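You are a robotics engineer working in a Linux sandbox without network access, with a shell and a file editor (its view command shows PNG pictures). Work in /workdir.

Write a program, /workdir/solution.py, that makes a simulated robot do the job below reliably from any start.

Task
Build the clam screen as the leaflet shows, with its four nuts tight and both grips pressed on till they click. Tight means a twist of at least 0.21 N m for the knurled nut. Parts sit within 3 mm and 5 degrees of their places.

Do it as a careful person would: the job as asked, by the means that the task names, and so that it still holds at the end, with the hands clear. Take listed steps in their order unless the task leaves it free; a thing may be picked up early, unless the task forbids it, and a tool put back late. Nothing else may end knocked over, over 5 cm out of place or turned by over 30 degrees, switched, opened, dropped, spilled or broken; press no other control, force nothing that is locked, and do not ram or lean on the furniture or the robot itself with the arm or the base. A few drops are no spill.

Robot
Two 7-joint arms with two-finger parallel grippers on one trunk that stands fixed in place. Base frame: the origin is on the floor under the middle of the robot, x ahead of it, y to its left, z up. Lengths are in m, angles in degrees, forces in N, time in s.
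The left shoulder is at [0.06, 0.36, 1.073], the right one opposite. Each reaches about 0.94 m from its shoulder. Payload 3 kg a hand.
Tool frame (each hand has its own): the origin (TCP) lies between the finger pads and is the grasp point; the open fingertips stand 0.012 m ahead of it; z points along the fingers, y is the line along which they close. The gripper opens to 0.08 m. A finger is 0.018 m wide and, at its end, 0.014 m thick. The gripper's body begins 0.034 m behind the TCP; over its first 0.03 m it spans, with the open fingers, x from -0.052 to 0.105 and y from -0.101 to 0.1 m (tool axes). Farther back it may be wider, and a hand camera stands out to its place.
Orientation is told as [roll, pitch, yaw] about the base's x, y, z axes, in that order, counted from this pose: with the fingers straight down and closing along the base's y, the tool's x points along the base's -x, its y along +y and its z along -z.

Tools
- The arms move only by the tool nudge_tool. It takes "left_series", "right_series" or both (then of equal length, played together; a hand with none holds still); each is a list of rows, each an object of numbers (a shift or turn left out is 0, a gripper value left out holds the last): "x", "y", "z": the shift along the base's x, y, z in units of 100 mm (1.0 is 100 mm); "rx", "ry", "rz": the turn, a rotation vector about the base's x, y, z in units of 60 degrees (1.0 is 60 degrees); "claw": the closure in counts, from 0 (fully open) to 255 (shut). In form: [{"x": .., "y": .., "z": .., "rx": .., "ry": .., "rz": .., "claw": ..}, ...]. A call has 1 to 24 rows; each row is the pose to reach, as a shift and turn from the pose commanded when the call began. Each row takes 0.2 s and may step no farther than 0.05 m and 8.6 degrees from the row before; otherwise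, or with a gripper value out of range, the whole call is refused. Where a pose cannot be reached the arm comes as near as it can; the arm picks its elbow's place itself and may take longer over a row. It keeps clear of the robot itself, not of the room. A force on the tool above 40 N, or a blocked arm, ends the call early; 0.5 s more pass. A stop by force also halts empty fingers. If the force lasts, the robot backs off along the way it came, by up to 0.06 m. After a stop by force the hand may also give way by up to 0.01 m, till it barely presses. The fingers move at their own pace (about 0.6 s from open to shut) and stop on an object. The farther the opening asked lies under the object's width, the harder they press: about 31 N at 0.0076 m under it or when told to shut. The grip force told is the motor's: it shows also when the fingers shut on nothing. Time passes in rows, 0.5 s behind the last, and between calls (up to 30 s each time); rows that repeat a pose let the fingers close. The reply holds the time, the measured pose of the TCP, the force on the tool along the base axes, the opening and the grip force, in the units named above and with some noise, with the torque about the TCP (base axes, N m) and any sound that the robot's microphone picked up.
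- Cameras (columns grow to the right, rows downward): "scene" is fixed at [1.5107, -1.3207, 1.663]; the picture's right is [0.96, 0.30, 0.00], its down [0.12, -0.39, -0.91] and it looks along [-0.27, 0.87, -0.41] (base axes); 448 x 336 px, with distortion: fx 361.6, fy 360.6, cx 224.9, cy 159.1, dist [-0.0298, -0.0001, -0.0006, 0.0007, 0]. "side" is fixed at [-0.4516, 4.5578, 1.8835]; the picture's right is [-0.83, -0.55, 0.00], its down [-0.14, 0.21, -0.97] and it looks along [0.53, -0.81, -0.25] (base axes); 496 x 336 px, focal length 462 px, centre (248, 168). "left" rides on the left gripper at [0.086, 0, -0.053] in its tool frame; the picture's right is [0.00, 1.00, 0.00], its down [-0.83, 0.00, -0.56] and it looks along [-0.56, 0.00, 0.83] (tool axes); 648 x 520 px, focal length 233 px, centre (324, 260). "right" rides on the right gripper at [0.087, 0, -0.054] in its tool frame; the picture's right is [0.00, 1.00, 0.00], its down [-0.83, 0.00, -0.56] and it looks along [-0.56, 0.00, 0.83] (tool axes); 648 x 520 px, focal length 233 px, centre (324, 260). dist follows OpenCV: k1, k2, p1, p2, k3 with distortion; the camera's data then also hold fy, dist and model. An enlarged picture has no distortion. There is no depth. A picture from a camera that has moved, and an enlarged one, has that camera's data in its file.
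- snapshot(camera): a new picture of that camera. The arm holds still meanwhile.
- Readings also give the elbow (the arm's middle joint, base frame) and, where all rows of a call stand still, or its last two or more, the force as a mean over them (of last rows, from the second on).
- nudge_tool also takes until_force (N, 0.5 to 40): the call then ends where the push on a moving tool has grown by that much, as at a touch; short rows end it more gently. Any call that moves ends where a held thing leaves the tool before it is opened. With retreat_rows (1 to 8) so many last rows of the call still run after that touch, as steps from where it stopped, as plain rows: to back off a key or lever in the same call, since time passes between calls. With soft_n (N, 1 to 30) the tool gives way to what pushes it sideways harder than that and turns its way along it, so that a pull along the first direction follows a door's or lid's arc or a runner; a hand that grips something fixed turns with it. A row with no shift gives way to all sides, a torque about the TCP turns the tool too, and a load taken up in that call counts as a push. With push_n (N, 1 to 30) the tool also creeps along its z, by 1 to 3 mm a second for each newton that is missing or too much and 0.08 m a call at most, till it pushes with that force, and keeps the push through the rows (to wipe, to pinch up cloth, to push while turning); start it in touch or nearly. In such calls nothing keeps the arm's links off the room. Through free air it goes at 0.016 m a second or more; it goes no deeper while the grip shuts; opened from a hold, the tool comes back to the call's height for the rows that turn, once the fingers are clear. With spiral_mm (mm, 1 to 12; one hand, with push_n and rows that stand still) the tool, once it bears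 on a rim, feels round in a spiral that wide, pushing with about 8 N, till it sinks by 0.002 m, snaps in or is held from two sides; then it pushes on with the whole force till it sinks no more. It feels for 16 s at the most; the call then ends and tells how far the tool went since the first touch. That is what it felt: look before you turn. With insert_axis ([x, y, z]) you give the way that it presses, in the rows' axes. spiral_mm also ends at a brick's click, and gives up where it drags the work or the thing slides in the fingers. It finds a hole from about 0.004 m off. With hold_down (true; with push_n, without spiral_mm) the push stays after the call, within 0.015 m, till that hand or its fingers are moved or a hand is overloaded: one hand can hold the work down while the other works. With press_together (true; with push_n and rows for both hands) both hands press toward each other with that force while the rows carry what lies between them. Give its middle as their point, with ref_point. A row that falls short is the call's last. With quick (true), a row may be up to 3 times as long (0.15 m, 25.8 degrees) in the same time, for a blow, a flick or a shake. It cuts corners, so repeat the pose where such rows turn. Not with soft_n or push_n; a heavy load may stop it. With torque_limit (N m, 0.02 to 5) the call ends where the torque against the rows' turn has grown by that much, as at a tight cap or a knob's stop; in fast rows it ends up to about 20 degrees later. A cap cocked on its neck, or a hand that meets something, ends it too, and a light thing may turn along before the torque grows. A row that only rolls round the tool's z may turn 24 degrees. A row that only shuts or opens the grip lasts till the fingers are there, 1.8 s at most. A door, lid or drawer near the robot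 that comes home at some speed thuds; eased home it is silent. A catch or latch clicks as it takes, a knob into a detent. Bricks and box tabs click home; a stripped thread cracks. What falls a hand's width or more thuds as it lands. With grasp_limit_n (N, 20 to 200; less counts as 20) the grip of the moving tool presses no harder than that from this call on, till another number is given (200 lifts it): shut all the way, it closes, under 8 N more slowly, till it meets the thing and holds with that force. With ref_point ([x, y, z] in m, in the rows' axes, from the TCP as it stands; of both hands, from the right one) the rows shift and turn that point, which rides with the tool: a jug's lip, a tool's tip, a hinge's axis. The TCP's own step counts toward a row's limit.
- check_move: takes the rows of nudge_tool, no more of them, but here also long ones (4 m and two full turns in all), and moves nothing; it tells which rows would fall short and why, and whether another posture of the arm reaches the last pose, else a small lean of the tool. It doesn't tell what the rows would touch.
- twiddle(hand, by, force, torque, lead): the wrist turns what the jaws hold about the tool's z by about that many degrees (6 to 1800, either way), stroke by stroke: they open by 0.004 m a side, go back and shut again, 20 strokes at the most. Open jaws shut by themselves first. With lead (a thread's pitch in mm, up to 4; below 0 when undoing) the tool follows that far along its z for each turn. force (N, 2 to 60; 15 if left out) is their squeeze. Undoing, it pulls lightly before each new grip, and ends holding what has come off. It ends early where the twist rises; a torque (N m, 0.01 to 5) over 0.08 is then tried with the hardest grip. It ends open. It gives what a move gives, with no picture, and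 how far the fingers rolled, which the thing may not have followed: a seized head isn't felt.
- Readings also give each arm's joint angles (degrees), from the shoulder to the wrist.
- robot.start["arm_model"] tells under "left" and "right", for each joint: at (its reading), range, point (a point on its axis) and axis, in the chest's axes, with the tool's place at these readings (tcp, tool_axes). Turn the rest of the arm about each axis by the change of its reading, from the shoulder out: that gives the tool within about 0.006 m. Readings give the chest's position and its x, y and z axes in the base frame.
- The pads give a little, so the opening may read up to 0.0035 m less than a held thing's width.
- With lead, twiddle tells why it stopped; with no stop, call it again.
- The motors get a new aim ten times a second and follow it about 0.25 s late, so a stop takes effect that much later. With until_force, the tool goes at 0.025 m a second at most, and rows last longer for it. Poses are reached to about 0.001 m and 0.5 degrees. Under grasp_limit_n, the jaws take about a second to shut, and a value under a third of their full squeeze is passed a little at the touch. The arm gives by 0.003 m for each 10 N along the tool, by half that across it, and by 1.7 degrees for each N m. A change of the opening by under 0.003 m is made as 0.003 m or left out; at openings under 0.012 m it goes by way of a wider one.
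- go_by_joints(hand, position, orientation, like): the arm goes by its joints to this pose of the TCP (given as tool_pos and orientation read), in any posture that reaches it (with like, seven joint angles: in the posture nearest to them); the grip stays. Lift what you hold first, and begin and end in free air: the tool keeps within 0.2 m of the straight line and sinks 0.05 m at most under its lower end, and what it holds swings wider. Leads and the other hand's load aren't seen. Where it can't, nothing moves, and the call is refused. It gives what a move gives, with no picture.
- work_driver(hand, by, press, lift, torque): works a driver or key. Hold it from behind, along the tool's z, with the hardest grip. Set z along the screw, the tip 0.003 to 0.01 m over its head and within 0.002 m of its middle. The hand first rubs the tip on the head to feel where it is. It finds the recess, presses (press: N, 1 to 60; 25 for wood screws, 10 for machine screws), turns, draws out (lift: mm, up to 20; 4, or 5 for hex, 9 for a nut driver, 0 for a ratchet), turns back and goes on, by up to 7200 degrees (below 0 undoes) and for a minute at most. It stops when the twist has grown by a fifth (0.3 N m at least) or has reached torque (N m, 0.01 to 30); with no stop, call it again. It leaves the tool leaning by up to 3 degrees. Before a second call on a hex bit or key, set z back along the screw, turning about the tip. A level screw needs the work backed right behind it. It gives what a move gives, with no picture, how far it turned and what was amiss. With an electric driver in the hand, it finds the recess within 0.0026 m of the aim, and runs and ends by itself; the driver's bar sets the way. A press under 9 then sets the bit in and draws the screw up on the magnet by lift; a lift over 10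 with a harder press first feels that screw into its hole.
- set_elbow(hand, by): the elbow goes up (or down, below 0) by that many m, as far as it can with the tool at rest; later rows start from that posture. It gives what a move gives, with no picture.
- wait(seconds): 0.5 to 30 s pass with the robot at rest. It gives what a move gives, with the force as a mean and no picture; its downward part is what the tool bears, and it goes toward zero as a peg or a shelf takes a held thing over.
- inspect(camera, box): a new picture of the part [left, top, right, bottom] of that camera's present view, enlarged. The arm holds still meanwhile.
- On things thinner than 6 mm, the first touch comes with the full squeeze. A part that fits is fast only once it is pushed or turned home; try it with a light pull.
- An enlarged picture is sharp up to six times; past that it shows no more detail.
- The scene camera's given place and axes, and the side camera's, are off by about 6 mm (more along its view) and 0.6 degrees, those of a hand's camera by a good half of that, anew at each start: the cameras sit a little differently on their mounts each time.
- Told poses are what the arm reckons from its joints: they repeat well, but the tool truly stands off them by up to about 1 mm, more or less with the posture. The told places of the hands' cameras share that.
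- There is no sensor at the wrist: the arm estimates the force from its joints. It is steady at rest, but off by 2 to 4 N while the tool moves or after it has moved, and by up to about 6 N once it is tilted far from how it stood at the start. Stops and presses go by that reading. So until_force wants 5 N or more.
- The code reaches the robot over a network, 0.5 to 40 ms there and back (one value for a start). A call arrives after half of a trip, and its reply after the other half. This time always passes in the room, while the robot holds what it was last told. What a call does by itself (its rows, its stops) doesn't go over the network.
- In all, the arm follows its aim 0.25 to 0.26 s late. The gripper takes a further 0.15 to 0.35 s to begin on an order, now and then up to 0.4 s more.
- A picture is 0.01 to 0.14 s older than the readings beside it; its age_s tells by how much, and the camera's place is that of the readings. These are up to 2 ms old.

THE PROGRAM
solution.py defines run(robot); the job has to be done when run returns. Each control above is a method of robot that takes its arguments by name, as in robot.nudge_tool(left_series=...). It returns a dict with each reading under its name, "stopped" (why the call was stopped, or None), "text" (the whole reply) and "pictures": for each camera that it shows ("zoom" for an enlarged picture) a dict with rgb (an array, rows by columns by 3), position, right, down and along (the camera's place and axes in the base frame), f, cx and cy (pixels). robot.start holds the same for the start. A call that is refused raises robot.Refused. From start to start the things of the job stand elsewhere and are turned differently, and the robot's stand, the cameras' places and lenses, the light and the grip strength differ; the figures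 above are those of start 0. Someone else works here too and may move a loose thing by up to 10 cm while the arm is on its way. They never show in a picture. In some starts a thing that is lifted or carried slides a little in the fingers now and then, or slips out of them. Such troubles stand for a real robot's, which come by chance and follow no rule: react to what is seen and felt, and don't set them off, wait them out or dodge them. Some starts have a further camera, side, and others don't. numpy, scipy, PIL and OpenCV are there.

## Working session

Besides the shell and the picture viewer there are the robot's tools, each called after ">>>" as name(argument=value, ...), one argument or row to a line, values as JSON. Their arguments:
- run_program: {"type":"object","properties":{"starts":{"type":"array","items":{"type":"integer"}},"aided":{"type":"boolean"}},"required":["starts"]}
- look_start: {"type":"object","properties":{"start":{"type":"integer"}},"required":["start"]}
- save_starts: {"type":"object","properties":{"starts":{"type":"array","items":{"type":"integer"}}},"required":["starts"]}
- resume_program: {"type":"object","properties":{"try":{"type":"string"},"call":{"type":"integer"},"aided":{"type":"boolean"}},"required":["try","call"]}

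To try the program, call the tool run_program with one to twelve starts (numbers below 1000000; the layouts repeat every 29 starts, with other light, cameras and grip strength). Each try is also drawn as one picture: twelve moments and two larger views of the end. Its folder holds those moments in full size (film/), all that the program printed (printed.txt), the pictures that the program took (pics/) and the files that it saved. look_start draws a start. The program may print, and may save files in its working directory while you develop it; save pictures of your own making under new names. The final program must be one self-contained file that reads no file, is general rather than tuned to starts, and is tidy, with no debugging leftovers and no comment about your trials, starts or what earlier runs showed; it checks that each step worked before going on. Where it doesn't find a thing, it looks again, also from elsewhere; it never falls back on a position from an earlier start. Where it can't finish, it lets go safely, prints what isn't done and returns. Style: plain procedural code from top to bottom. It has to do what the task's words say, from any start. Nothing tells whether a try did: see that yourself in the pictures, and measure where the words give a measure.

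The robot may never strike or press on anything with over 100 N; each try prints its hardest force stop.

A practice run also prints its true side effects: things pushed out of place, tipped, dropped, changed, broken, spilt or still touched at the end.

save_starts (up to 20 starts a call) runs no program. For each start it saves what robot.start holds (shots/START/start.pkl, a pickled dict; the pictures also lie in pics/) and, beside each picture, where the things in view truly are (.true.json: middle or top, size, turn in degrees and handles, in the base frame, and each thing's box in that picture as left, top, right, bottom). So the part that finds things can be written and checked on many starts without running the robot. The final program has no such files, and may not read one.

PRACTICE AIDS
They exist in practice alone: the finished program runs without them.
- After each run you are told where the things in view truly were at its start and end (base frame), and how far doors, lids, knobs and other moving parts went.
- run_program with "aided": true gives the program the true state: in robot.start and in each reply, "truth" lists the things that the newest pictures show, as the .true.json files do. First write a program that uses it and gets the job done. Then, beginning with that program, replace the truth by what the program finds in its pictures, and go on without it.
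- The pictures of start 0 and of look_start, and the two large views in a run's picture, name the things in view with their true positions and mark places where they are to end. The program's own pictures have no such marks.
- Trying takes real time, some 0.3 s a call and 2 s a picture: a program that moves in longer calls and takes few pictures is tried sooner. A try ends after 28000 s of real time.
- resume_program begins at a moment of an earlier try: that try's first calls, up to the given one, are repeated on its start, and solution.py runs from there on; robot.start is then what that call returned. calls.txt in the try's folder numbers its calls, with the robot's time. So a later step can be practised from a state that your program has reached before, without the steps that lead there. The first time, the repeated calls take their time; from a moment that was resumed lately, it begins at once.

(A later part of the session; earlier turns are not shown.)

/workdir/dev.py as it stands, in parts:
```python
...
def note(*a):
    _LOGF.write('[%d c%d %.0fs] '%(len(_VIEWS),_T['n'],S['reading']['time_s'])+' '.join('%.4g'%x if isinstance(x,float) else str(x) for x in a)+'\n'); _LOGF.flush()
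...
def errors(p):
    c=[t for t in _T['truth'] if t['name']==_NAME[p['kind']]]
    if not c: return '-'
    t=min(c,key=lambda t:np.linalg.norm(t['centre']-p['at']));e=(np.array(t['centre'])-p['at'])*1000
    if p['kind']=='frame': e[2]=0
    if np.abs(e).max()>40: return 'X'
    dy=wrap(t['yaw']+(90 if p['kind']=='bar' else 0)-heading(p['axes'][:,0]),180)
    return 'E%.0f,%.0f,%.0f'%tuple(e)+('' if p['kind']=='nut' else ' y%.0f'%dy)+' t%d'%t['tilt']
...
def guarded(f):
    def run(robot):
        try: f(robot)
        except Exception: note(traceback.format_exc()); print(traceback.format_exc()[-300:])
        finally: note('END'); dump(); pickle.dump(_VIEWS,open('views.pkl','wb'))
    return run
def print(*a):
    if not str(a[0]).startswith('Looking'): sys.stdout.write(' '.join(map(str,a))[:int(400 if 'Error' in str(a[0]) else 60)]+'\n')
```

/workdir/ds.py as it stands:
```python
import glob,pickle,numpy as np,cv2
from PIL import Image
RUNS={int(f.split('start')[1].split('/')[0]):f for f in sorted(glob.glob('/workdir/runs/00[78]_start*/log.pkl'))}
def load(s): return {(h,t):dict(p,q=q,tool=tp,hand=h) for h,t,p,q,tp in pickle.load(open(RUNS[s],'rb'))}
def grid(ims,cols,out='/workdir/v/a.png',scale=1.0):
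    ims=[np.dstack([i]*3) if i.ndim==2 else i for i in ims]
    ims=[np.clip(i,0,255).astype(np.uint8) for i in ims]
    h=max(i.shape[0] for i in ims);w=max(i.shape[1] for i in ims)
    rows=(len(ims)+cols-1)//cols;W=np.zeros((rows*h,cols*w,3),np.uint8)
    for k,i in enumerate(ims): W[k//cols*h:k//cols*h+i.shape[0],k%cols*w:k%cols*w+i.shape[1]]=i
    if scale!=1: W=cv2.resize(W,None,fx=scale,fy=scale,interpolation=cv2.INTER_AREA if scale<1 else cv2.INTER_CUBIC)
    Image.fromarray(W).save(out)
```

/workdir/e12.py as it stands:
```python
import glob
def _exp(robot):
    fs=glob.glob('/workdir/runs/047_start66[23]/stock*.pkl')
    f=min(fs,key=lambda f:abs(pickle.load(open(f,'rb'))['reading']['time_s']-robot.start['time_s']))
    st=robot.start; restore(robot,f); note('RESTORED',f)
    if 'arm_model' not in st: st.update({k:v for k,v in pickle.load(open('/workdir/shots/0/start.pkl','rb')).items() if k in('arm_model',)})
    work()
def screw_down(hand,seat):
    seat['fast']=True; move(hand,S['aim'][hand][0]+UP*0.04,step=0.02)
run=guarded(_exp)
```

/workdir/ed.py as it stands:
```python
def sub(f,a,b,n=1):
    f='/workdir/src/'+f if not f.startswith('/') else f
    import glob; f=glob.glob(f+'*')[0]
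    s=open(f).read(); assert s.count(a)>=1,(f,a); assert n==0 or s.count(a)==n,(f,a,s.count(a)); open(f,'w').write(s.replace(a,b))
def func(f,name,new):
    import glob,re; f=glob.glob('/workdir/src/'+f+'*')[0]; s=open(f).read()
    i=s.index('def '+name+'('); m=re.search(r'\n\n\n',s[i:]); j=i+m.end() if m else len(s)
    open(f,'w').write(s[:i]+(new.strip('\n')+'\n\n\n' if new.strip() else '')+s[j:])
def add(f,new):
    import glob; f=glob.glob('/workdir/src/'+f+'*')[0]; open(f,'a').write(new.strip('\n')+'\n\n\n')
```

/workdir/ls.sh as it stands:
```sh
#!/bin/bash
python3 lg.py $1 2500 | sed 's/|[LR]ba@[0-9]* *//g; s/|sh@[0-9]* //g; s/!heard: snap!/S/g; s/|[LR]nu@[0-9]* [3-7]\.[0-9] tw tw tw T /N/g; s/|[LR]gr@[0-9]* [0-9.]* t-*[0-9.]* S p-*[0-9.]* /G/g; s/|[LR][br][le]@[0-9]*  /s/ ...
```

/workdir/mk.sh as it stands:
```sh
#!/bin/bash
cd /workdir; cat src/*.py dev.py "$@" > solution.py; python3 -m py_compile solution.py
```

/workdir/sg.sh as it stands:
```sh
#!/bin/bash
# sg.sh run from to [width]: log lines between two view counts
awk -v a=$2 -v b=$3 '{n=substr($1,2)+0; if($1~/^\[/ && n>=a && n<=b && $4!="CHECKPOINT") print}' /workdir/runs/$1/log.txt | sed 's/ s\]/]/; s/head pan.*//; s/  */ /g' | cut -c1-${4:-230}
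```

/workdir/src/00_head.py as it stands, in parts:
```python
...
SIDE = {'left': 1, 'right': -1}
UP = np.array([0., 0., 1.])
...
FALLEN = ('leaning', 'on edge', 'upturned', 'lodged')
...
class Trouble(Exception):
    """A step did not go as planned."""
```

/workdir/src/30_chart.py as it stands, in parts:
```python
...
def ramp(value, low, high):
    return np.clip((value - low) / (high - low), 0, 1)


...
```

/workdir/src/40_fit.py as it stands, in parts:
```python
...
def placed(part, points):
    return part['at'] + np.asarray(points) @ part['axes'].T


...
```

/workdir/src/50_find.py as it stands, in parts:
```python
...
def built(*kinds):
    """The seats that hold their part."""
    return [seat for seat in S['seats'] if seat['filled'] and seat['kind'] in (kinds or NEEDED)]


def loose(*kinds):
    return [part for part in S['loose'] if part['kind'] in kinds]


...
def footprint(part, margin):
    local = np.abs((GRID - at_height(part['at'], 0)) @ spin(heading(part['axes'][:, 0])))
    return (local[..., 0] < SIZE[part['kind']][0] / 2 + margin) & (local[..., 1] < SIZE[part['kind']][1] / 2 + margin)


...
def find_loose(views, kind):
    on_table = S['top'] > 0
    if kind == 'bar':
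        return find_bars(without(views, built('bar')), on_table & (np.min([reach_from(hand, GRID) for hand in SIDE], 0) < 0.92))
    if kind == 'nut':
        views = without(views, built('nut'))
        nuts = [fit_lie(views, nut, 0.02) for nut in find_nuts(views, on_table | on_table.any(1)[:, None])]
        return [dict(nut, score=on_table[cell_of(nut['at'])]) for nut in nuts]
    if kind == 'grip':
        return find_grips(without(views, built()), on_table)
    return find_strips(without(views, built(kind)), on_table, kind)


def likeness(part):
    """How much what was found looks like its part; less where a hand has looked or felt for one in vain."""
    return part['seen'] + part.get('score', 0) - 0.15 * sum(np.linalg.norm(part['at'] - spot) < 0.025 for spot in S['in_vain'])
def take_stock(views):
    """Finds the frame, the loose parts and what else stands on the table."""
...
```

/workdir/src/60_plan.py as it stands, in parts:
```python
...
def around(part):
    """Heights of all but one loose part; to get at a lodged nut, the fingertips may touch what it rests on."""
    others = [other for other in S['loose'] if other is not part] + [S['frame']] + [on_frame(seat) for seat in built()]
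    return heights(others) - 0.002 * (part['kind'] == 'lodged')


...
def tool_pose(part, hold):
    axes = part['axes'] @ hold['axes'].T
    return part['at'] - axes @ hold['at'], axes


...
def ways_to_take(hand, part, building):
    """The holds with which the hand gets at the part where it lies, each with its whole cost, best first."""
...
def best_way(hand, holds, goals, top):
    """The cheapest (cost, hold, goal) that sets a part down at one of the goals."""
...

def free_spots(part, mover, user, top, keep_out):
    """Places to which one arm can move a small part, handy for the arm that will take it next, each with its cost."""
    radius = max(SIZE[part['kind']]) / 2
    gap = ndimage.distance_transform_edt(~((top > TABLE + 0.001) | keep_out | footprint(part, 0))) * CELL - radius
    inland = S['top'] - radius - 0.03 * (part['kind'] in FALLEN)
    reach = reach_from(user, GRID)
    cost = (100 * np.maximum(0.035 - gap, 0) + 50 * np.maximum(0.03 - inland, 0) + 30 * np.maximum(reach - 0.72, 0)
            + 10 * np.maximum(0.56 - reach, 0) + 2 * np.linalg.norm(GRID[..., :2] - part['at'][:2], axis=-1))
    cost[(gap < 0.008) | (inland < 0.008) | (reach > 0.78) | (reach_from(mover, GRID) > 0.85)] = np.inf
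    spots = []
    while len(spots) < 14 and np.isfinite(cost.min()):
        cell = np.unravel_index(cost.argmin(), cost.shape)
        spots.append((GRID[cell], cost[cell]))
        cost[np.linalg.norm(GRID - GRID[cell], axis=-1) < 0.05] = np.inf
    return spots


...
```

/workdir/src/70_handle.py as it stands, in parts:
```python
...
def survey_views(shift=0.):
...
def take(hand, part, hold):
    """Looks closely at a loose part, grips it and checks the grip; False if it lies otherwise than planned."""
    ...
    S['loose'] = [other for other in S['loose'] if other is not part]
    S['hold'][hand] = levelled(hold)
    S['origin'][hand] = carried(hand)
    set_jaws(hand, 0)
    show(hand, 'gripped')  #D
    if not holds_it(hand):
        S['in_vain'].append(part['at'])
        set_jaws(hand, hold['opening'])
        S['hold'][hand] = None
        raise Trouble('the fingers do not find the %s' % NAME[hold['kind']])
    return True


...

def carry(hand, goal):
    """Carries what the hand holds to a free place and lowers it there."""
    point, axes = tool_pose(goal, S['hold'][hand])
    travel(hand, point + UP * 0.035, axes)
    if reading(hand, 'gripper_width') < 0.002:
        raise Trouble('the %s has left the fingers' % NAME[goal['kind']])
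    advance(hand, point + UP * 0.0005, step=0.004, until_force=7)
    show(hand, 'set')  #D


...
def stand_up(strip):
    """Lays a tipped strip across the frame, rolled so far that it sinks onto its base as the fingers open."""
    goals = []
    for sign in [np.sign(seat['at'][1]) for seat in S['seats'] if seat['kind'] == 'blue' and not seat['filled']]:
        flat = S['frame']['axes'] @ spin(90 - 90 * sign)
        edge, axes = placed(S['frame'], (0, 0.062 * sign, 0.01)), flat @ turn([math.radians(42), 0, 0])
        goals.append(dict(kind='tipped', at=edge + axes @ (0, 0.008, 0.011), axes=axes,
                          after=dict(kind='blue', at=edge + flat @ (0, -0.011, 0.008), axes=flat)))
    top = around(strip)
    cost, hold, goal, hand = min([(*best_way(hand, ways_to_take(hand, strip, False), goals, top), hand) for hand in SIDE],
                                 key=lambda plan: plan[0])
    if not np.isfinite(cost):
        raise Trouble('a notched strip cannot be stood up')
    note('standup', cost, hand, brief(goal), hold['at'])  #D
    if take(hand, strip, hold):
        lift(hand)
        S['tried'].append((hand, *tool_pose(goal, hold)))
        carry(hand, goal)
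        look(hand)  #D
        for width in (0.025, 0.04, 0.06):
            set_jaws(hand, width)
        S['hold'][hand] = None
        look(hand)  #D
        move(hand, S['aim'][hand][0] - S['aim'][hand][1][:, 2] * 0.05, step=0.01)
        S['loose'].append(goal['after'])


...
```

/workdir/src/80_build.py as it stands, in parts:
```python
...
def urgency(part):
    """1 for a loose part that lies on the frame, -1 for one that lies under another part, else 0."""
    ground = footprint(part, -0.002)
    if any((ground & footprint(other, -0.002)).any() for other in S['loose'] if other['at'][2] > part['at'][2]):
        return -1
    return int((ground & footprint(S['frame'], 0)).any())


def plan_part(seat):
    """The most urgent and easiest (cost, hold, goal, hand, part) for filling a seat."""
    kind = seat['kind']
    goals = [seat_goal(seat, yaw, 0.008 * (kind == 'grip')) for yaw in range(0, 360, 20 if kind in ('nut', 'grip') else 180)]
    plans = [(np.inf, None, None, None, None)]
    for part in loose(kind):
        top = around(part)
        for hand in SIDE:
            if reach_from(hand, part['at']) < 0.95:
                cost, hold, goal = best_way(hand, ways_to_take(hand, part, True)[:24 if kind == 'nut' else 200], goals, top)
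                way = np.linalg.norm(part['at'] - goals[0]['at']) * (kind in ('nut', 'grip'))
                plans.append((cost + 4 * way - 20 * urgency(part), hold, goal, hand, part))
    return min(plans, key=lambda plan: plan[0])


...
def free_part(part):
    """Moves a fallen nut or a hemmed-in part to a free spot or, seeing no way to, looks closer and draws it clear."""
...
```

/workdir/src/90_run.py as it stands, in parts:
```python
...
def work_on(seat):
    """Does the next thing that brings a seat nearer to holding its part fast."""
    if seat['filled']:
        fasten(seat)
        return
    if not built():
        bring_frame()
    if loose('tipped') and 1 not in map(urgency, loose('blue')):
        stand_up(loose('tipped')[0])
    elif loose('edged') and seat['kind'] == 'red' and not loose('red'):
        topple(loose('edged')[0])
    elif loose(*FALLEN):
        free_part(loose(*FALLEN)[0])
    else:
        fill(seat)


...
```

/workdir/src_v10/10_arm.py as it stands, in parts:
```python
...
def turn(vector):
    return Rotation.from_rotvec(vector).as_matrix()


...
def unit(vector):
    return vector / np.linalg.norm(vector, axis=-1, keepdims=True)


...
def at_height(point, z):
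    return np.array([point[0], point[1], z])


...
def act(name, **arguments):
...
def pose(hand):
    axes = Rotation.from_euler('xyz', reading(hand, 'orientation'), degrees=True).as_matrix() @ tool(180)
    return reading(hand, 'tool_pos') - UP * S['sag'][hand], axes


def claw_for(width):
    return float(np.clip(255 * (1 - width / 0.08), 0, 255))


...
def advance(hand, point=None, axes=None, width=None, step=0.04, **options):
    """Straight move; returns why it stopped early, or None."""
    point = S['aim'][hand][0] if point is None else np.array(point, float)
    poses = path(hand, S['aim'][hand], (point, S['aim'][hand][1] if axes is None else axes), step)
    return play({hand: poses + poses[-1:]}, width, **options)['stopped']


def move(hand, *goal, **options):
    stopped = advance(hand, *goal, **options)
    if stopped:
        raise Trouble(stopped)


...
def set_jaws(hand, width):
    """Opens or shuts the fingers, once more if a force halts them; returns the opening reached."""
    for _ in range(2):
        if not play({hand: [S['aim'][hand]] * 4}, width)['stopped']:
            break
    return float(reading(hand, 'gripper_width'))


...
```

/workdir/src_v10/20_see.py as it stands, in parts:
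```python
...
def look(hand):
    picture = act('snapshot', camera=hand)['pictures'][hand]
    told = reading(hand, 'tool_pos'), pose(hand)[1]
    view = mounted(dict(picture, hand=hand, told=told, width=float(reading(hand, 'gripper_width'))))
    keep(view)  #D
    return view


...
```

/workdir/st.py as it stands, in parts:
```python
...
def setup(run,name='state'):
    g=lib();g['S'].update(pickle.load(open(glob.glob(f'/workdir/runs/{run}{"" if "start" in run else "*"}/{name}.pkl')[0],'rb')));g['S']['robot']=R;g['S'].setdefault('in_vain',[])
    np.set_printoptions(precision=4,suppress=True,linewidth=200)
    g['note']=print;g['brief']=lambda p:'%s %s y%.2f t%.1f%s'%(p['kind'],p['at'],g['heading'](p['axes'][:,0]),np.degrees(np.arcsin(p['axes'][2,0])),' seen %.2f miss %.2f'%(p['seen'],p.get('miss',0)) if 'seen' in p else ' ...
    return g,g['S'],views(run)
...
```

```bash
cd /workdir && ./sg.sh 048_start662 0 45 200 | grep -v "lie {" | head -50; echo; ./sg.sh 049_start663 0 99 200 | cut -c1-200 | head -30
```

```text
[0 c0 654s] RESTORED /workdir/runs/047_start662/stock1.pkl
[4 c13 678s] seated red 4 0.00 0.0
[4 c13 678s] lie ['0.85 0.93', '0.89 0.67']
[4 c13 678s] stock frame [ 0.6494 -0.091 0.7302] y101.84 t-0.1 seen 0.77 miss 1.38 re le nu nu on gr gr ['E2,0,0 y0 t90', 'X', 'E1,0,0 t0', 'E0,0,0 t0', 'X', 'E-1,-1,0 y-62 t88', 'E-0,1,0 y-83 t88']
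[4 c13 678s] shift right 5.149 leaning [ 0.628 -0.622 0.729] y-114.76 t41.0 nut
[7 c21 709s] take right leaning [ 0.5755 -0.5803 0.7311] y72.00 t0.0 seen 0.87 miss 0.00 -> nut [ 0.5764 -0.5781 0.729 ] y72.00 t-0.0 seen 1.00 miss 0.88 X hold [-0.0044 0. 0.0067] 0.042 4.983
[7 c21 709s] shift right 4.016 on edge [ 0.624 -0.62 0.7302] y65.25 t78.0 nut
[10 c29 727s] take right on edge [ 0.5336 -0.4746 0.7335] y136.00 t0.0 seen 0.78 miss 0.00 -> nut [ 0.5303 -0.475 0.729 ] y136.00 t-0.0 seen 0.82 miss 1.40 X hold [-0.0032 0. 0.0064] 0.042 3.618
[10 c29 727s] plan 2.534 left red [0.7657 0.1759 0.7428] y1.99 t0.1 seen 0.85 miss 0.93 red [ 0.5662 -0.1084 0.7607] y-78.16 t-0.1 [ 0. -0. 0.]
[13 c39 751s] lie ['0.46 0.93', '0.89 0.80']
[13 c39 751s] take left red [0.7657 0.1759 0.7428] y1.99 t0.1 seen 0.85 miss 0.93 -> edged [0.769 0.1756 0.7454] y1.93 t0.5 seen 0.89 miss 0.80 E-1,0,-2 y0 t90 hold [-0.066 0. 0.009] 0.036 2.524
[16 c46 761s] lie ['0.40 1.36', '0.92 0.54']
[16 c46 761s] take left edged [0.769 0.1756 0.7454] y1.93 t0.5 seen 0.89 miss 0.80 -> edged [0.7691 0.1755 0.7438] y2.01 t0.1 seen 0.92 miss 0.54 E-1,1,-1 y-0 t90 hold [0.0165 0. 0.016 ] 0.023 2.991
[16 c49 767s] gripped l [0.7528 0.1744 0.7597] off [ 0.3 -0.5 -0.1] F [0.2, 1.6, 0.4] T [-0.06, -0.07, 0.1] w 0.0086 27.3 
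[17 c52 771s] toppled E-0,-6,6 y-2 t90
[21 c62 788s] seated red 4 0.00 0.0
[21 c62 788s] lie ['0.89 0.89', '0.89 0.61']
[21 c62 788s] stock frame [ 0.6495 -0.0909 0.7303] y101.83 t-0.1 seen 0.77 miss 1.43 re le nu nu on gr gr ['E2,-0,-0 y0 t90', 'X', 'E1,-0,0 t0', 'E0,0,0 t0', 'X', 'E-1,-0,-0 y-61 t88', 'E0,1,0 y-82 t8
[21 c62 788s] shift right 5.148 leaning [ 0.628 -0.622 0.729] y-114.76 t41.0 nut
[24 c69 815s] take right leaning [ 0.5754 -0.5808 0.7311] y72.00 t0.0 seen 0.86 miss 0.00 -> nut [ 0.5765 -0.5782 0.729 ] y72.00 t-0.0 seen 0.96 miss 0.84 X hold [-0.0044 0. 0.0067] 0.042 4.983
[24 c69 815s] shift right 4.634 on edge [ 0.624 -0.62 0.7302] y65.25 t78.0 nut
[27 c76 830s] take right on edge [ 0.5303 -0.4735 0.7335] y8.00 t0.0 seen 0.74 miss 0.00 -> nut [ 0.5322 -0.4749 0.729 ] y8.00 t-0.0 seen 0.90 miss 0.98 X hold [-0.0033 0. 0.0064] 0.042 4.231
[27 c76 830s] plan 2.523 left red [0.7656 0.1871 0.7433] y-0.10 t0.1 seen 0.89 miss 0.89 red [ 0.5663 -0.1083 0.7608] y-78.17 t-0.1 [-0. -0. 0.]
[30 c84 847s] lie ['0.47 0.88', '0.89 0.83']
[30 c84 847s] take left red [0.7656 0.1871 0.7433] y-0.10 t0.1 seen 0.89 miss 0.89 -> edged [0.7687 0.1868 0.7453] y-0.10 t0.4 seen 0.89 miss 0.83 E-1,0,-2 y0 t90 hold [-0.066 0. 0.009] 0.036 2.513
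[33 c92 860s] lie ['0.32 1.67', '0.89 0.80']
[33 c92 860s] take left edged [0.7687 0.1868 0.7453] y-0.10 t0.4 seen 0.89 miss 0.83 -> edged [0.7687 0.1867 0.7433] y-0.11 t-0.6 seen 0.89 miss 0.80 E-1,0,-0 y0 t90 hold [-0.0165 0. 0.016 ] 0.023 2.9
[33 c95 866s] gripped l [0.7527 0.1863 0.7592] off [ 0.3 -0.5 -0.3] F [0.7, 1.1, 0.1] T [-0.1, 0.26, -0.06] w 0.0086 28.3 
[34 c98 870s] toppled E-1,-6,6 y-2 t90
[38 c109 891s] seated red 4 0.00 0.0
[38 c109 891s] lie ['0.74 1.23', '0.90 0.60']
[38 c109 891s] stock frame [ 0.6495 -0.0909 0.7301] y101.84 t-0.1 seen 0.82 miss 1.25 ed le nu nu on gr gr ['E-1,0,-0 y1 t90', 'X', 'E1,-1,0 t0', 'E0,0,0 t0', 'X', 'E-1,-0,0 y-62 t88', 'E-1,1,0 y-83 t
[41 c116 916s] lie ['0.40 1.95', '0.91 0.60']
[41 c116 916s] take left edged [0.7687 0.1985 0.7434] y177.43 t-0.0 seen 0.90 miss 0.60 -> edged [0.7684 0.1979 0.7432] y177.51 t-0.1 seen 0.91 miss 0.60 E-0,1,-0 y0 t90 hold [0.0165 0. 0.016 ] 0.023 
[41 c119 921s] gripped l [0.7525 0.1983 0.7589] off [ 0.6 -0.4 -0.3] F [0.9, 1.6, 0.2] T [-0.17, 0.11, -0.01] w 0.0086 28.4 
[42 c122 926s] toppled E-1,6,6 y3 t90

[0 c0 1791s] RESTORED /workdir/runs/047_start663/stock1.pkl
[4 c12 1812s] seated grip [0. 0. 0.]
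[4 c12 1812s] stock frame [ 0.6509 -0.051 0.7304] y100.20 t-0.1 seen 0.81 miss 0.95 gr ['E-1,1,-0 y85 t88']
[6 c16 1821s] closer grip [ 0.8232 -0.4127 0.732 ] y61.00 t-0.2 seen 0.94 miss 0.50 other 1.79 E-0,-0,0 y88 t88
[6 c16 1821s] draw [-0.766 0.6428 0. ] [0.1 0.1 0.1 3.9 0.1 0.1 0.1 3.8 0.1 0.1 0.1 3.7 inf inf 3.1 3.6 inf inf 3.1 3.6 inf inf 3.1 3.6 inf inf 6.1 6.1 inf inf 6.1 6.1 inf inf 6.1 6.1]
[6 c19 1831s] drawn r [ 0.7948 -0.3888 0.7483] off [0. 0. 0.] F [-0.2, -1.8, 1.4] T [0.18, -0.19, 0.26] w 0 25.9 
[10 c29 1848s] seated grip [0. 0. 0.]
[10 c29 1848s] stock frame [ 0.6507 -0.0507 0.7301] y100.22 t-0.2 seen 0.81 miss 0.82 gr ['E-1,1,-0 y88 t88']
[12 c34 1861s] closer grip [ 0.82 -0.4073 0.732 ] y63.14 t-0.1 seen 0.97 miss 0.41 other 1.73 E-0,0,0 y90 t88
[12 c34 1861s] draw [-0.9397 0.342 0. ] [0.1 0.1 0.1 0.7 0.1 0.1 0.1 0.7 0.1 0.1 0.1 0.7 inf 4. 3.1 3.1 inf 3.4 3.1 3.1 inf 3.2 3.1 3.1 inf inf 6.1 6.1 inf inf 6.1 6.1 inf inf 6.1 6.1]
[12 c37 1871s] drawn r [ 0.7853 -0.3945 0.7517] off [0. 0. 0.] F [0.8, -0.7, 1.7] T [-0.03, 0.25, 0.15] w 0 25.5 
[16 c47 1888s] seated grip [0. 0.09 0. ]
[16 c47 1888s] stock frame [ 0.6508 -0.0507 0.7304] y100.21 t-0.1 seen 0.82 miss 0.82 gr ['E-0,-0,-0 y-88 t88']
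[16 c47 1888s] plan 3.459 right grip [ 0.8084 -0.4037 0.7324] y70.14 t-0.1 seen 0.84 miss 1.14 other 1.62 grip [ 0.6752 -0.1864 0.7786] y-79.67 t-89.9 [23. -8. 0.]
[18 c53 1902s] take right grip [ 0.8084 -0.4037 0.7324] y70.14 t-0.1 seen 0.84 miss 1.14 other 1.62 -> grip [ 0.8085 -0.4023 0.732 ] y69.09 t-0.6 seen 0.92 miss 0.90 other 1.85 E-1,-2,0 y-87 t88 hold 
[18 c56 1907s] gripped r [ 0.8045 -0.4125 0.7385] off [-0.1 -0. 0.7] F [-1.8, -0.9, 0.9] T [0.13, -0.15, 0.38] w 0.0235 33.1 
[19 c60 1914s] carried grip E-1,-1,1 y-66 t1 w 0.0235 32.6
[20 c62 1916s] carried grip E0,-1,1 y-66 t1 w 0.0235 33.0
[20 c62 1916s] frame frame [ 0.6508 -0.0507 0.73 ] y100.21 t0.0 seen 0.00 miss 1.00 E0,-0,0 y-0 t0
[20 c62 1916s] TROUBLE the frame is not where it was seen sight_frame < hover < put_in < fill < work_on < build
[20 c66 1925s] set r [ 0.8045 -0.4123 0.7388] off [ 0. 0.2 -0.2] F [-0.1, -0.8, 0.5] T [-0.07, 0.04, 0.33] w 0.0235 33.1 
[24 c80 1950s] seated grip [0. 0. 0.]
[24 c80 1950s] stock frame [ 0.6508 -0.0509 0.7306] y100.19 t-0.2 seen 0.76 miss 1.26 gr ['E-1,1,-0 y-89 t88']
[24 c80 1950s] plan 5.983 right grip [ 0.8103 -0.4047 0.7323] y71.40 t0.0 seen 0.80 miss 1.05 other 1.66 grip [ 0.6752 -0.1866 0.779 ] y80.00 t-89.8 [ 28. -10. 0.]
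[26 c84 1961s] take right grip [ 0.8103 -0.4047 0.7323] y71.40 t0.0 seen 0.80 miss 1.05 other 1.66 -> grip [ 0.8101 -0.4016 0.732 ] y70.00 t-0.1 seen 0.69 miss 1.36 other 1.77 E-1,-2,0 y-88 t88 hold [
[26 c87 1966s] gripped r [ 0.8065 -0.412 0.7376] off [ 0.1 -0.1 -0.3] F [-0.4, -0.9, 0.4] T [-0.05, -0.2, 0.19] w 0.0235 32.8 
[27 c91 1975s] carried grip E-1,-1,2 y3 t2 w 0.0235 33.3
[28 c93 1977s] carried grip E-1,-0,2 y9 t2 w 0.0235 33.2
[28 c93 1977s] frame frame [ 0.6508 -0.0496 0.73 ] y100.21 t0.0 seen 0.98 miss 0.45 E0,-1,0 y-0 t0
[28 c95 1980s] entry r [ 0.6743 -0.1911 0.8048] off [ 0. 0.1 -0.2] F [-0.4, -1.0, -1.1] T [0.04, -0.31, 0.18] w 0.0235 33.2 
```

```bash
cd /workdir && grep -c "" /dev/null; grep -h "TROUBLE" runs/03[6-9]*/log.txt runs/04[0-7]*/log.txt | sed 's/^[^]]*] TROUBLE //; s/row [0-9]*//; s/(left hand)\|(right hand)//; s/; the commanded.*measured one//' | cut -c1-90 | sort | uniq -c | sort -rn | head -30
cat > t67.py <<'E'
from st import *
g,S,V=setup('049_start663','stock0')
seat=S['seats'][-1] if not S['seats'][-1]['filled'] else S['seats'][-2]
print(seat['at'])
for i in (18,19,26,27):
    v=V[i]; print(i,v['tool'][0],g['heading'](v['tool'][1][:,0]),v['axes'][:,2])
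cv2.imwrite('v/a.png',np.hstack([cv2.resize(V[i]['rgb'],None,fx=.6,fy=.6,interpolation=cv2.INTER_AREA) for i in (18,19,27)])[...,::-1])
E
python3 t67.py; grep -h "\] frame frame" runs/047*/log.txt | awk '{for(i=1;i<=NF;i++) if($i=="seen") print substr($(i+1),1,3)}' | sort | uniq -c
```

```text
0
     37 dropped lift < fill < build
     11 a nut is not in sight fill < work_on < build
      9 the hands cannot get at a grip fill < build
      6 the work does not advance build
      6 the hands cannot get at a notched strip fill < build
      6 the fingers do not hold the nut check_hold < take < shift_part < bring_frame < build
      5 the hands cannot get at a grip fill < work_on < build
      5 stopped in  : the held thing left the tool travel < hover < put_in < fill < work_on < buil
      5 stopped in  : the held thing left the tool travel < hover < put_in < fill < build
      5 a clamp strip does not go into its seat put_in < fill < build
      5 a bar does not go into its seat put_in < fill < build
      3 the fingers do not hold the nut check_hold < take < fill < build
      3 the fingers do not hold the clamp strip check_hold < take < fill < work_on < build
      3 the fingers do not get round the notched strip take < fill < build
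      3 the fingers do not get round the bar take < fill < build
      3 dropped lift < shift_part < <genexpr> < fill < build
      3 a grip is not where it was seen take < shift_part < <genexpr> < fill < build
      3 a grip is not where it was seen take < fill < build
      2 the frame is not where it was seen sight_frame < hover < put_in < fill < build
      2 the fingers do not hold the notched strip check_hold < take < fill < build
      2 the fingers do not hold the grip check_hold < take < shift_part < bring_frame < build
      2 stopped in  : the held thing left the tool move < lift < fill < build
      2 a clamp strip is not where it was seen take < fill < work_on < build
      1 the hands cannot get at a bar fill < build
      1 the fingers do not hold the nut check_hold < take < shift_part < right_nut
      1 the fingers do not hold the nut check_hold < lift < shift_part < right_nut
      1 the fingers do not hold the grip check_hold < take < shift_part < <genexpr> < fill < build
      1 the fingers do not hold the grip check_hold < take < fill < build
      1 the fingers do not hold the bar check_hold < take < fill < build
      1 the fingers do not get round the grip take < shift_part < bring_frame < build
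[-0.138  0.     0.04 ]
18 [ 0.6955 -0.2206  0.8558] -79.80000000000005 [ 0.0982 -0.5066 -0.8566]
19 [ 0.6738 -0.1808  0.8365] -79.80000000000005 [ 0.0982 -0.5066 -0.8566]
26 [ 0.6977 -0.2308  0.8554] 80.49999999999997 [ 0.0768  0.431  -0.8991]
27 [ 0.6746 -0.1925  0.8356] 80.49999999999999 [ 0.0782  0.4308 -0.8991]
      2 0.5
      6 0.6
      8 0.7
     46 0.8
    138 0.9
     10 1.0
```

View /workdir/v/a.png

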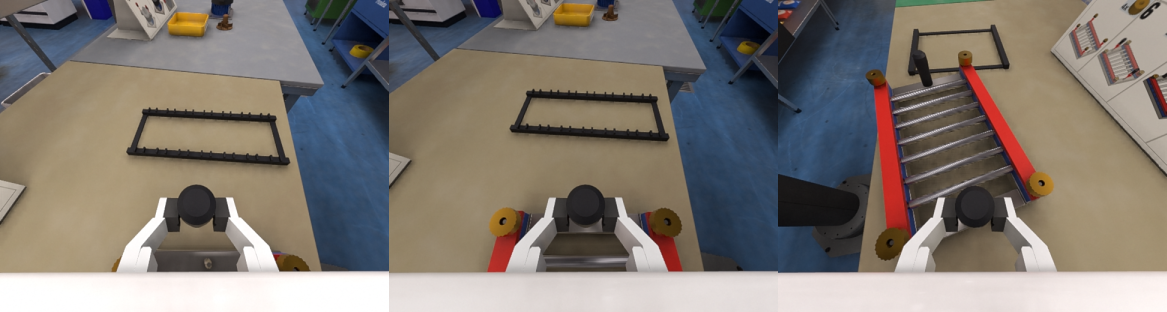

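```bash
cd /workdir && python3 - <<'E'
from ed import *
func('70','topple','''
def leant(strip, sign):
    """A clamp strip that stands on edge, rolled about its foot towards one side so far that it must fall."""
    axes, foot = strip['axes'] @ turn([math.radians(-30 * sign), 0, 0]), np.array([0, 0.0045 * sign, -0.011])
    return dict(strip, at=placed(strip, foot) - axes @ foot + UP * 0.001, axes=axes, sign=sign)


def topple(strip):
    """Lets a clamp strip that stands on edge fall flat, towards its freer side."""
    top = around(strip)
    goals = [dict(leant(strip, sign), cost=100 * top[footprint(dict(strip, at=placed(strip, (0, 0.02 * sign, 0))), 0.01)].mean())
             for sign in (1, -1)]
    cost, hold, goal, hand = best_plan(strip, goals, top)
    if not np.isfinite(cost):
        raise Trouble('a clamp strip cannot be laid flat')
    if take(hand, strip, hold):
        advance(hand, *tool_pose(leant(strip, goal['sign']), hold), step=0.003, until_force=12)
        set_jaws(hand, 0.016)
        back_out(hand)
        look(hand); note('toppled', errors(strip))  #D
        take_stock(survey_views())
''')
sub('70',"""    top = around(strip)
    cost, hold, goal, hand = min([(*best_way(hand, ways_to_take(hand, strip, False), goals, top), hand) for hand in SIDE],
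                                 key=lambda plan: plan[0])
""","""    cost, hold, goal, hand = best_plan(strip, goals, around(strip))
""")
sub('70',"""        S['hold'][hand] = None
        look(hand)  #D
        move(hand, S['aim'][hand][0] - S['aim'][hand][1][:, 2] * 0.05, step=0.01)
""","""        back_out(hand)
""")
sub('70','''def carry(''','''def back_out(hand):
    """Draws the opened fingers off a part along their own line."""
    S['hold'][hand] = None
    move(hand, S['aim'][hand][0] - S['aim'][hand][1][:, 2] * 0.05, step=0.01)


def carry(''')
sub('60','''def free_spots(''','''def best_plan(part, goals, top):
    """The cheapest (cost, hold, goal, hand) that takes a part and brings it to one of the goals."""
    return min([(*best_way(hand, ways_to_take(hand, part, False), goals, top), hand) for hand in SIDE], key=lambda plan: plan[0])


def free_spots(''')
sub('80',"""    plans = [(np.inf, None, None, None, None)]
    for part in loose(kind):
""","""    if kind == 'grip':
        # A hand that points away from the frame hides it from its camera.
        inward = unit(at_height(S['frame']['at'] - goals[0]['at'], 0))
        goals = [dict(goal, cost=6 * ramp(goal['axes'][:, 2] @ inward, 0.3, 0.9)) for goal in goals]
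    plans = [(np.inf, None, None, None, None)]
    for part in loose(kind):
""")
sub('90',"""    if loose('tipped') and""","""    fallen = [nut for nut in loose(*FALLEN) if seat['kind'] == 'nut' or urgency(nut) > 0]
    if loose('tipped') and""")
sub('90',"""    elif loose(*FALLEN):
        free_part(loose(*FALLEN)[0])
""","""    elif fallen:
        free_part(fallen[0])
""")
E
cat > t68.py <<'E'
from st import *
g,S,V=setup('049_start663','stock0')
seat=S['seats'][-1]
S['loose']=[g['make_part']('grip',0.8084,-0.4037,0.7324,70)]; S['tried']=[]; S['ground'][:]=0.72
c,h,goal,hand,p=g['plan_part'](seat); print(c,hand,g['brief'](goal),g['tool_pose'](goal,g['levelled'](h))[1][:,2],goal['cost'])
g,S,V=setup('047_start662','stock1')
s=g['make_part']('edged',0.769,0.1755,0.7438,2); S['loose'][0]=s
top=g['around'](s)
goals=[dict(g['leant'](s,k)) for k in (1,-1)]
for q in goals:
    c,h,goal,hand=g['best_plan'](s,[q],top); print(c,hand,h['at'])
E
python3 t68.py; cat >> e12.py <<'E'
_fasten=fasten
def fasten(seat):
    _fasten(seat)
    if len(built('red'))==2 and all(s['fast'] for s in built('red')): raise KeyError('enough')
E
./mk.sh e12.py
```

```text
3.4381859898591633 right grip [ 0.6754 -0.1867  0.7787] y100.15 t-89.9 [-0.1606  0.8928 -0.4209] 0.0
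3.055118156769211 left [-0.0165  0.      0.016 ]
3.4442134268713747 left [-0.0187  0.      0.0147]
```

>>> resume_program(
  try="047_start662",
  call=367,
  aided=true,
)

```text
start 662: the program ran to its end; ended at 794 s after 66 calls; force stops 0; side effects: none; picture: runs/050_start662/film.png
truly, at the start (base frame, m): screen frame middle [0.779, -0.139, 0.749], turned -88.0 degrees; notched strip middle [0.771, 0.11, 0.74], turned 4.0 degrees; clamp strip middle [0.768, 0.164, 0.736], turned 4.0 degrees; notched strip middle [0.764, 0.218, 0.74], turned 4.0 degrees; clamp strip middle [0.779, 0.342, 0.732], turned 150.0 degrees; screen bar middle [0.614, -0.412, 0.738], turned 1.0 degrees; screen bar middle [0.657, -0.412, 0.738], turned 1.0 degrees; screen bar middle [0.7, -0.411, 0.738], turned 1.0 degrees; screen bar middle [0.743, -0.41, 0.738], turned 1.0 degrees; screen bar middle [0.786, -0.409, 0.738], turned 1.0 degrees; screen bar middle [0.829, -0.409, 0.738], turned 1.0 degrees; screen bar middle [0.873, -0.408, 0.738], turned -179.0 degrees; hand grip middle [0.557, -0.179, 0.732], turned -20.0 degrees; hand grip middle [0.599, -0.036, 0.732], turned 176.0 degrees; knurled nut middle [0.636, -0.108, 0.729], turned 41.0 degrees; knurled nut middle [0.56, 0.118, 0.729], turned -140.0 degrees
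truly, at the end (base frame, m): screen frame middle [0.651, -0.09, 0.749], turned -78.0 degrees; notched strip middle [0.567, -0.109, 0.748], turned 102.0 degrees; clamp strip middle [0.567, -0.109, 0.76], turned -78.0 degrees; notched strip middle [0.734, -0.073, 0.748], turned -78.0 degrees; clamp strip middle [0.734, -0.073, 0.76], turned 102.0 degrees; screen bar middle [0.663, -0.156, 0.752], turned 102.0 degrees; screen bar middle [0.67, -0.188, 0.752], turned -78.0 degrees; screen bar middle [0.657, -0.124, 0.752], turned -78.0 degrees; screen bar middle [0.651, -0.091, 0.752], turned 102.0 degrees; screen bar middle [0.643, -0.059, 0.752], turned -78.0 degrees; screen bar middle [0.637, -0.027, 0.752], turned 102.0 degrees; screen bar middle [0.63, 0.006, 0.752], turned 102.0 degrees; hand grip middle [0.713, -0.576, 0.732], turned -99.0 degrees; hand grip middle [0.776, 0.434, 0.732], turned -56.0 degrees; knurled nut middle [0.636, -0.556, 0.729], turned -24.0 degrees; knurled nut middle [0.56, 0.118, 0.729], turned -140.0 degrees
4, in work_on
    fasten(seat)
    ~~~~~~^^^^^^
  File "solution.py", line 2074, in fasten
    if len(built('red'))==2 and all(s['fast'] for s in built('red')): raise KeyError('enough')
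                                                                      ^^^^^^^^^^^^^^^^^^^^^^^^
KeyError: 'enough'
```

```bash
cd /workdir && cat > e13.py <<'E'
_lift=lift; _play=play; _N={}; _R=[]; _ARM=[]
def lift(hand):
    _lift(hand)
    if not _R: _R.append(np.random.default_rng(int(abs(S['frame']['at'][1])*1e6)))
    r=_R[0]; k=S['hold'][hand]['kind']; _ARM.clear()
    if k in ('blue','bar','red') or k=='grip' and len(built('nut'))==4 or k=='nut' and len(built('red'))==2 and sys._getframe(1).f_code.co_name=='fill':
        n=_N[k]=_N.get(k,0)+1
        if k+'*' not in _N: _N[k+'*']={'blue':[1,3],'bar':[r.integers(1,8)],'red':[1,3],'grip':[1,3],'nut':[r.integers(1,5)]}[k]
        if n in _N[k+'*']: _ARM.append((k,int(r.integers(1,9))))
def play(series,width=None,**o):
    if not _ARM or len(series)>1 or not S['hold'][list(series)[0]]: return _play(series,width,**o)
    (hand,poses),=series.items(); kind,k=_ARM.pop(); poses=poses[:k+3]; k=max(0,len(poses)-3)
    origin,start=S['aim'][hand]
    rows=[dict(zip(('x','y','z','rx','ry','rz'),map(float,[*(p-origin)*10,*Rotation.from_matrix(a@start.T).as_rotvec(degrees=True)/60]))) for p,a in poses]
    for row in rows[k:]: row['claw']=claw_for(S['hold'][hand]['width']+0.012)
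    act('nudge_tool',**{hand+'_series':rows}); S['aim'][hand]=pose(hand)
    note('!! DROP',kind,k,pose(hand)[0])
    set_jaws(hand,0.06); set_jaws(hand,0)
    raise Trouble('dropped')
def screw_down(hand,seat):
    seat['fast']=True; move(hand,S['aim'][hand][0]+UP*0.04,step=0.02)
run=guarded(run)
E
./mk.sh e13.py
```

```text
(no output)
```

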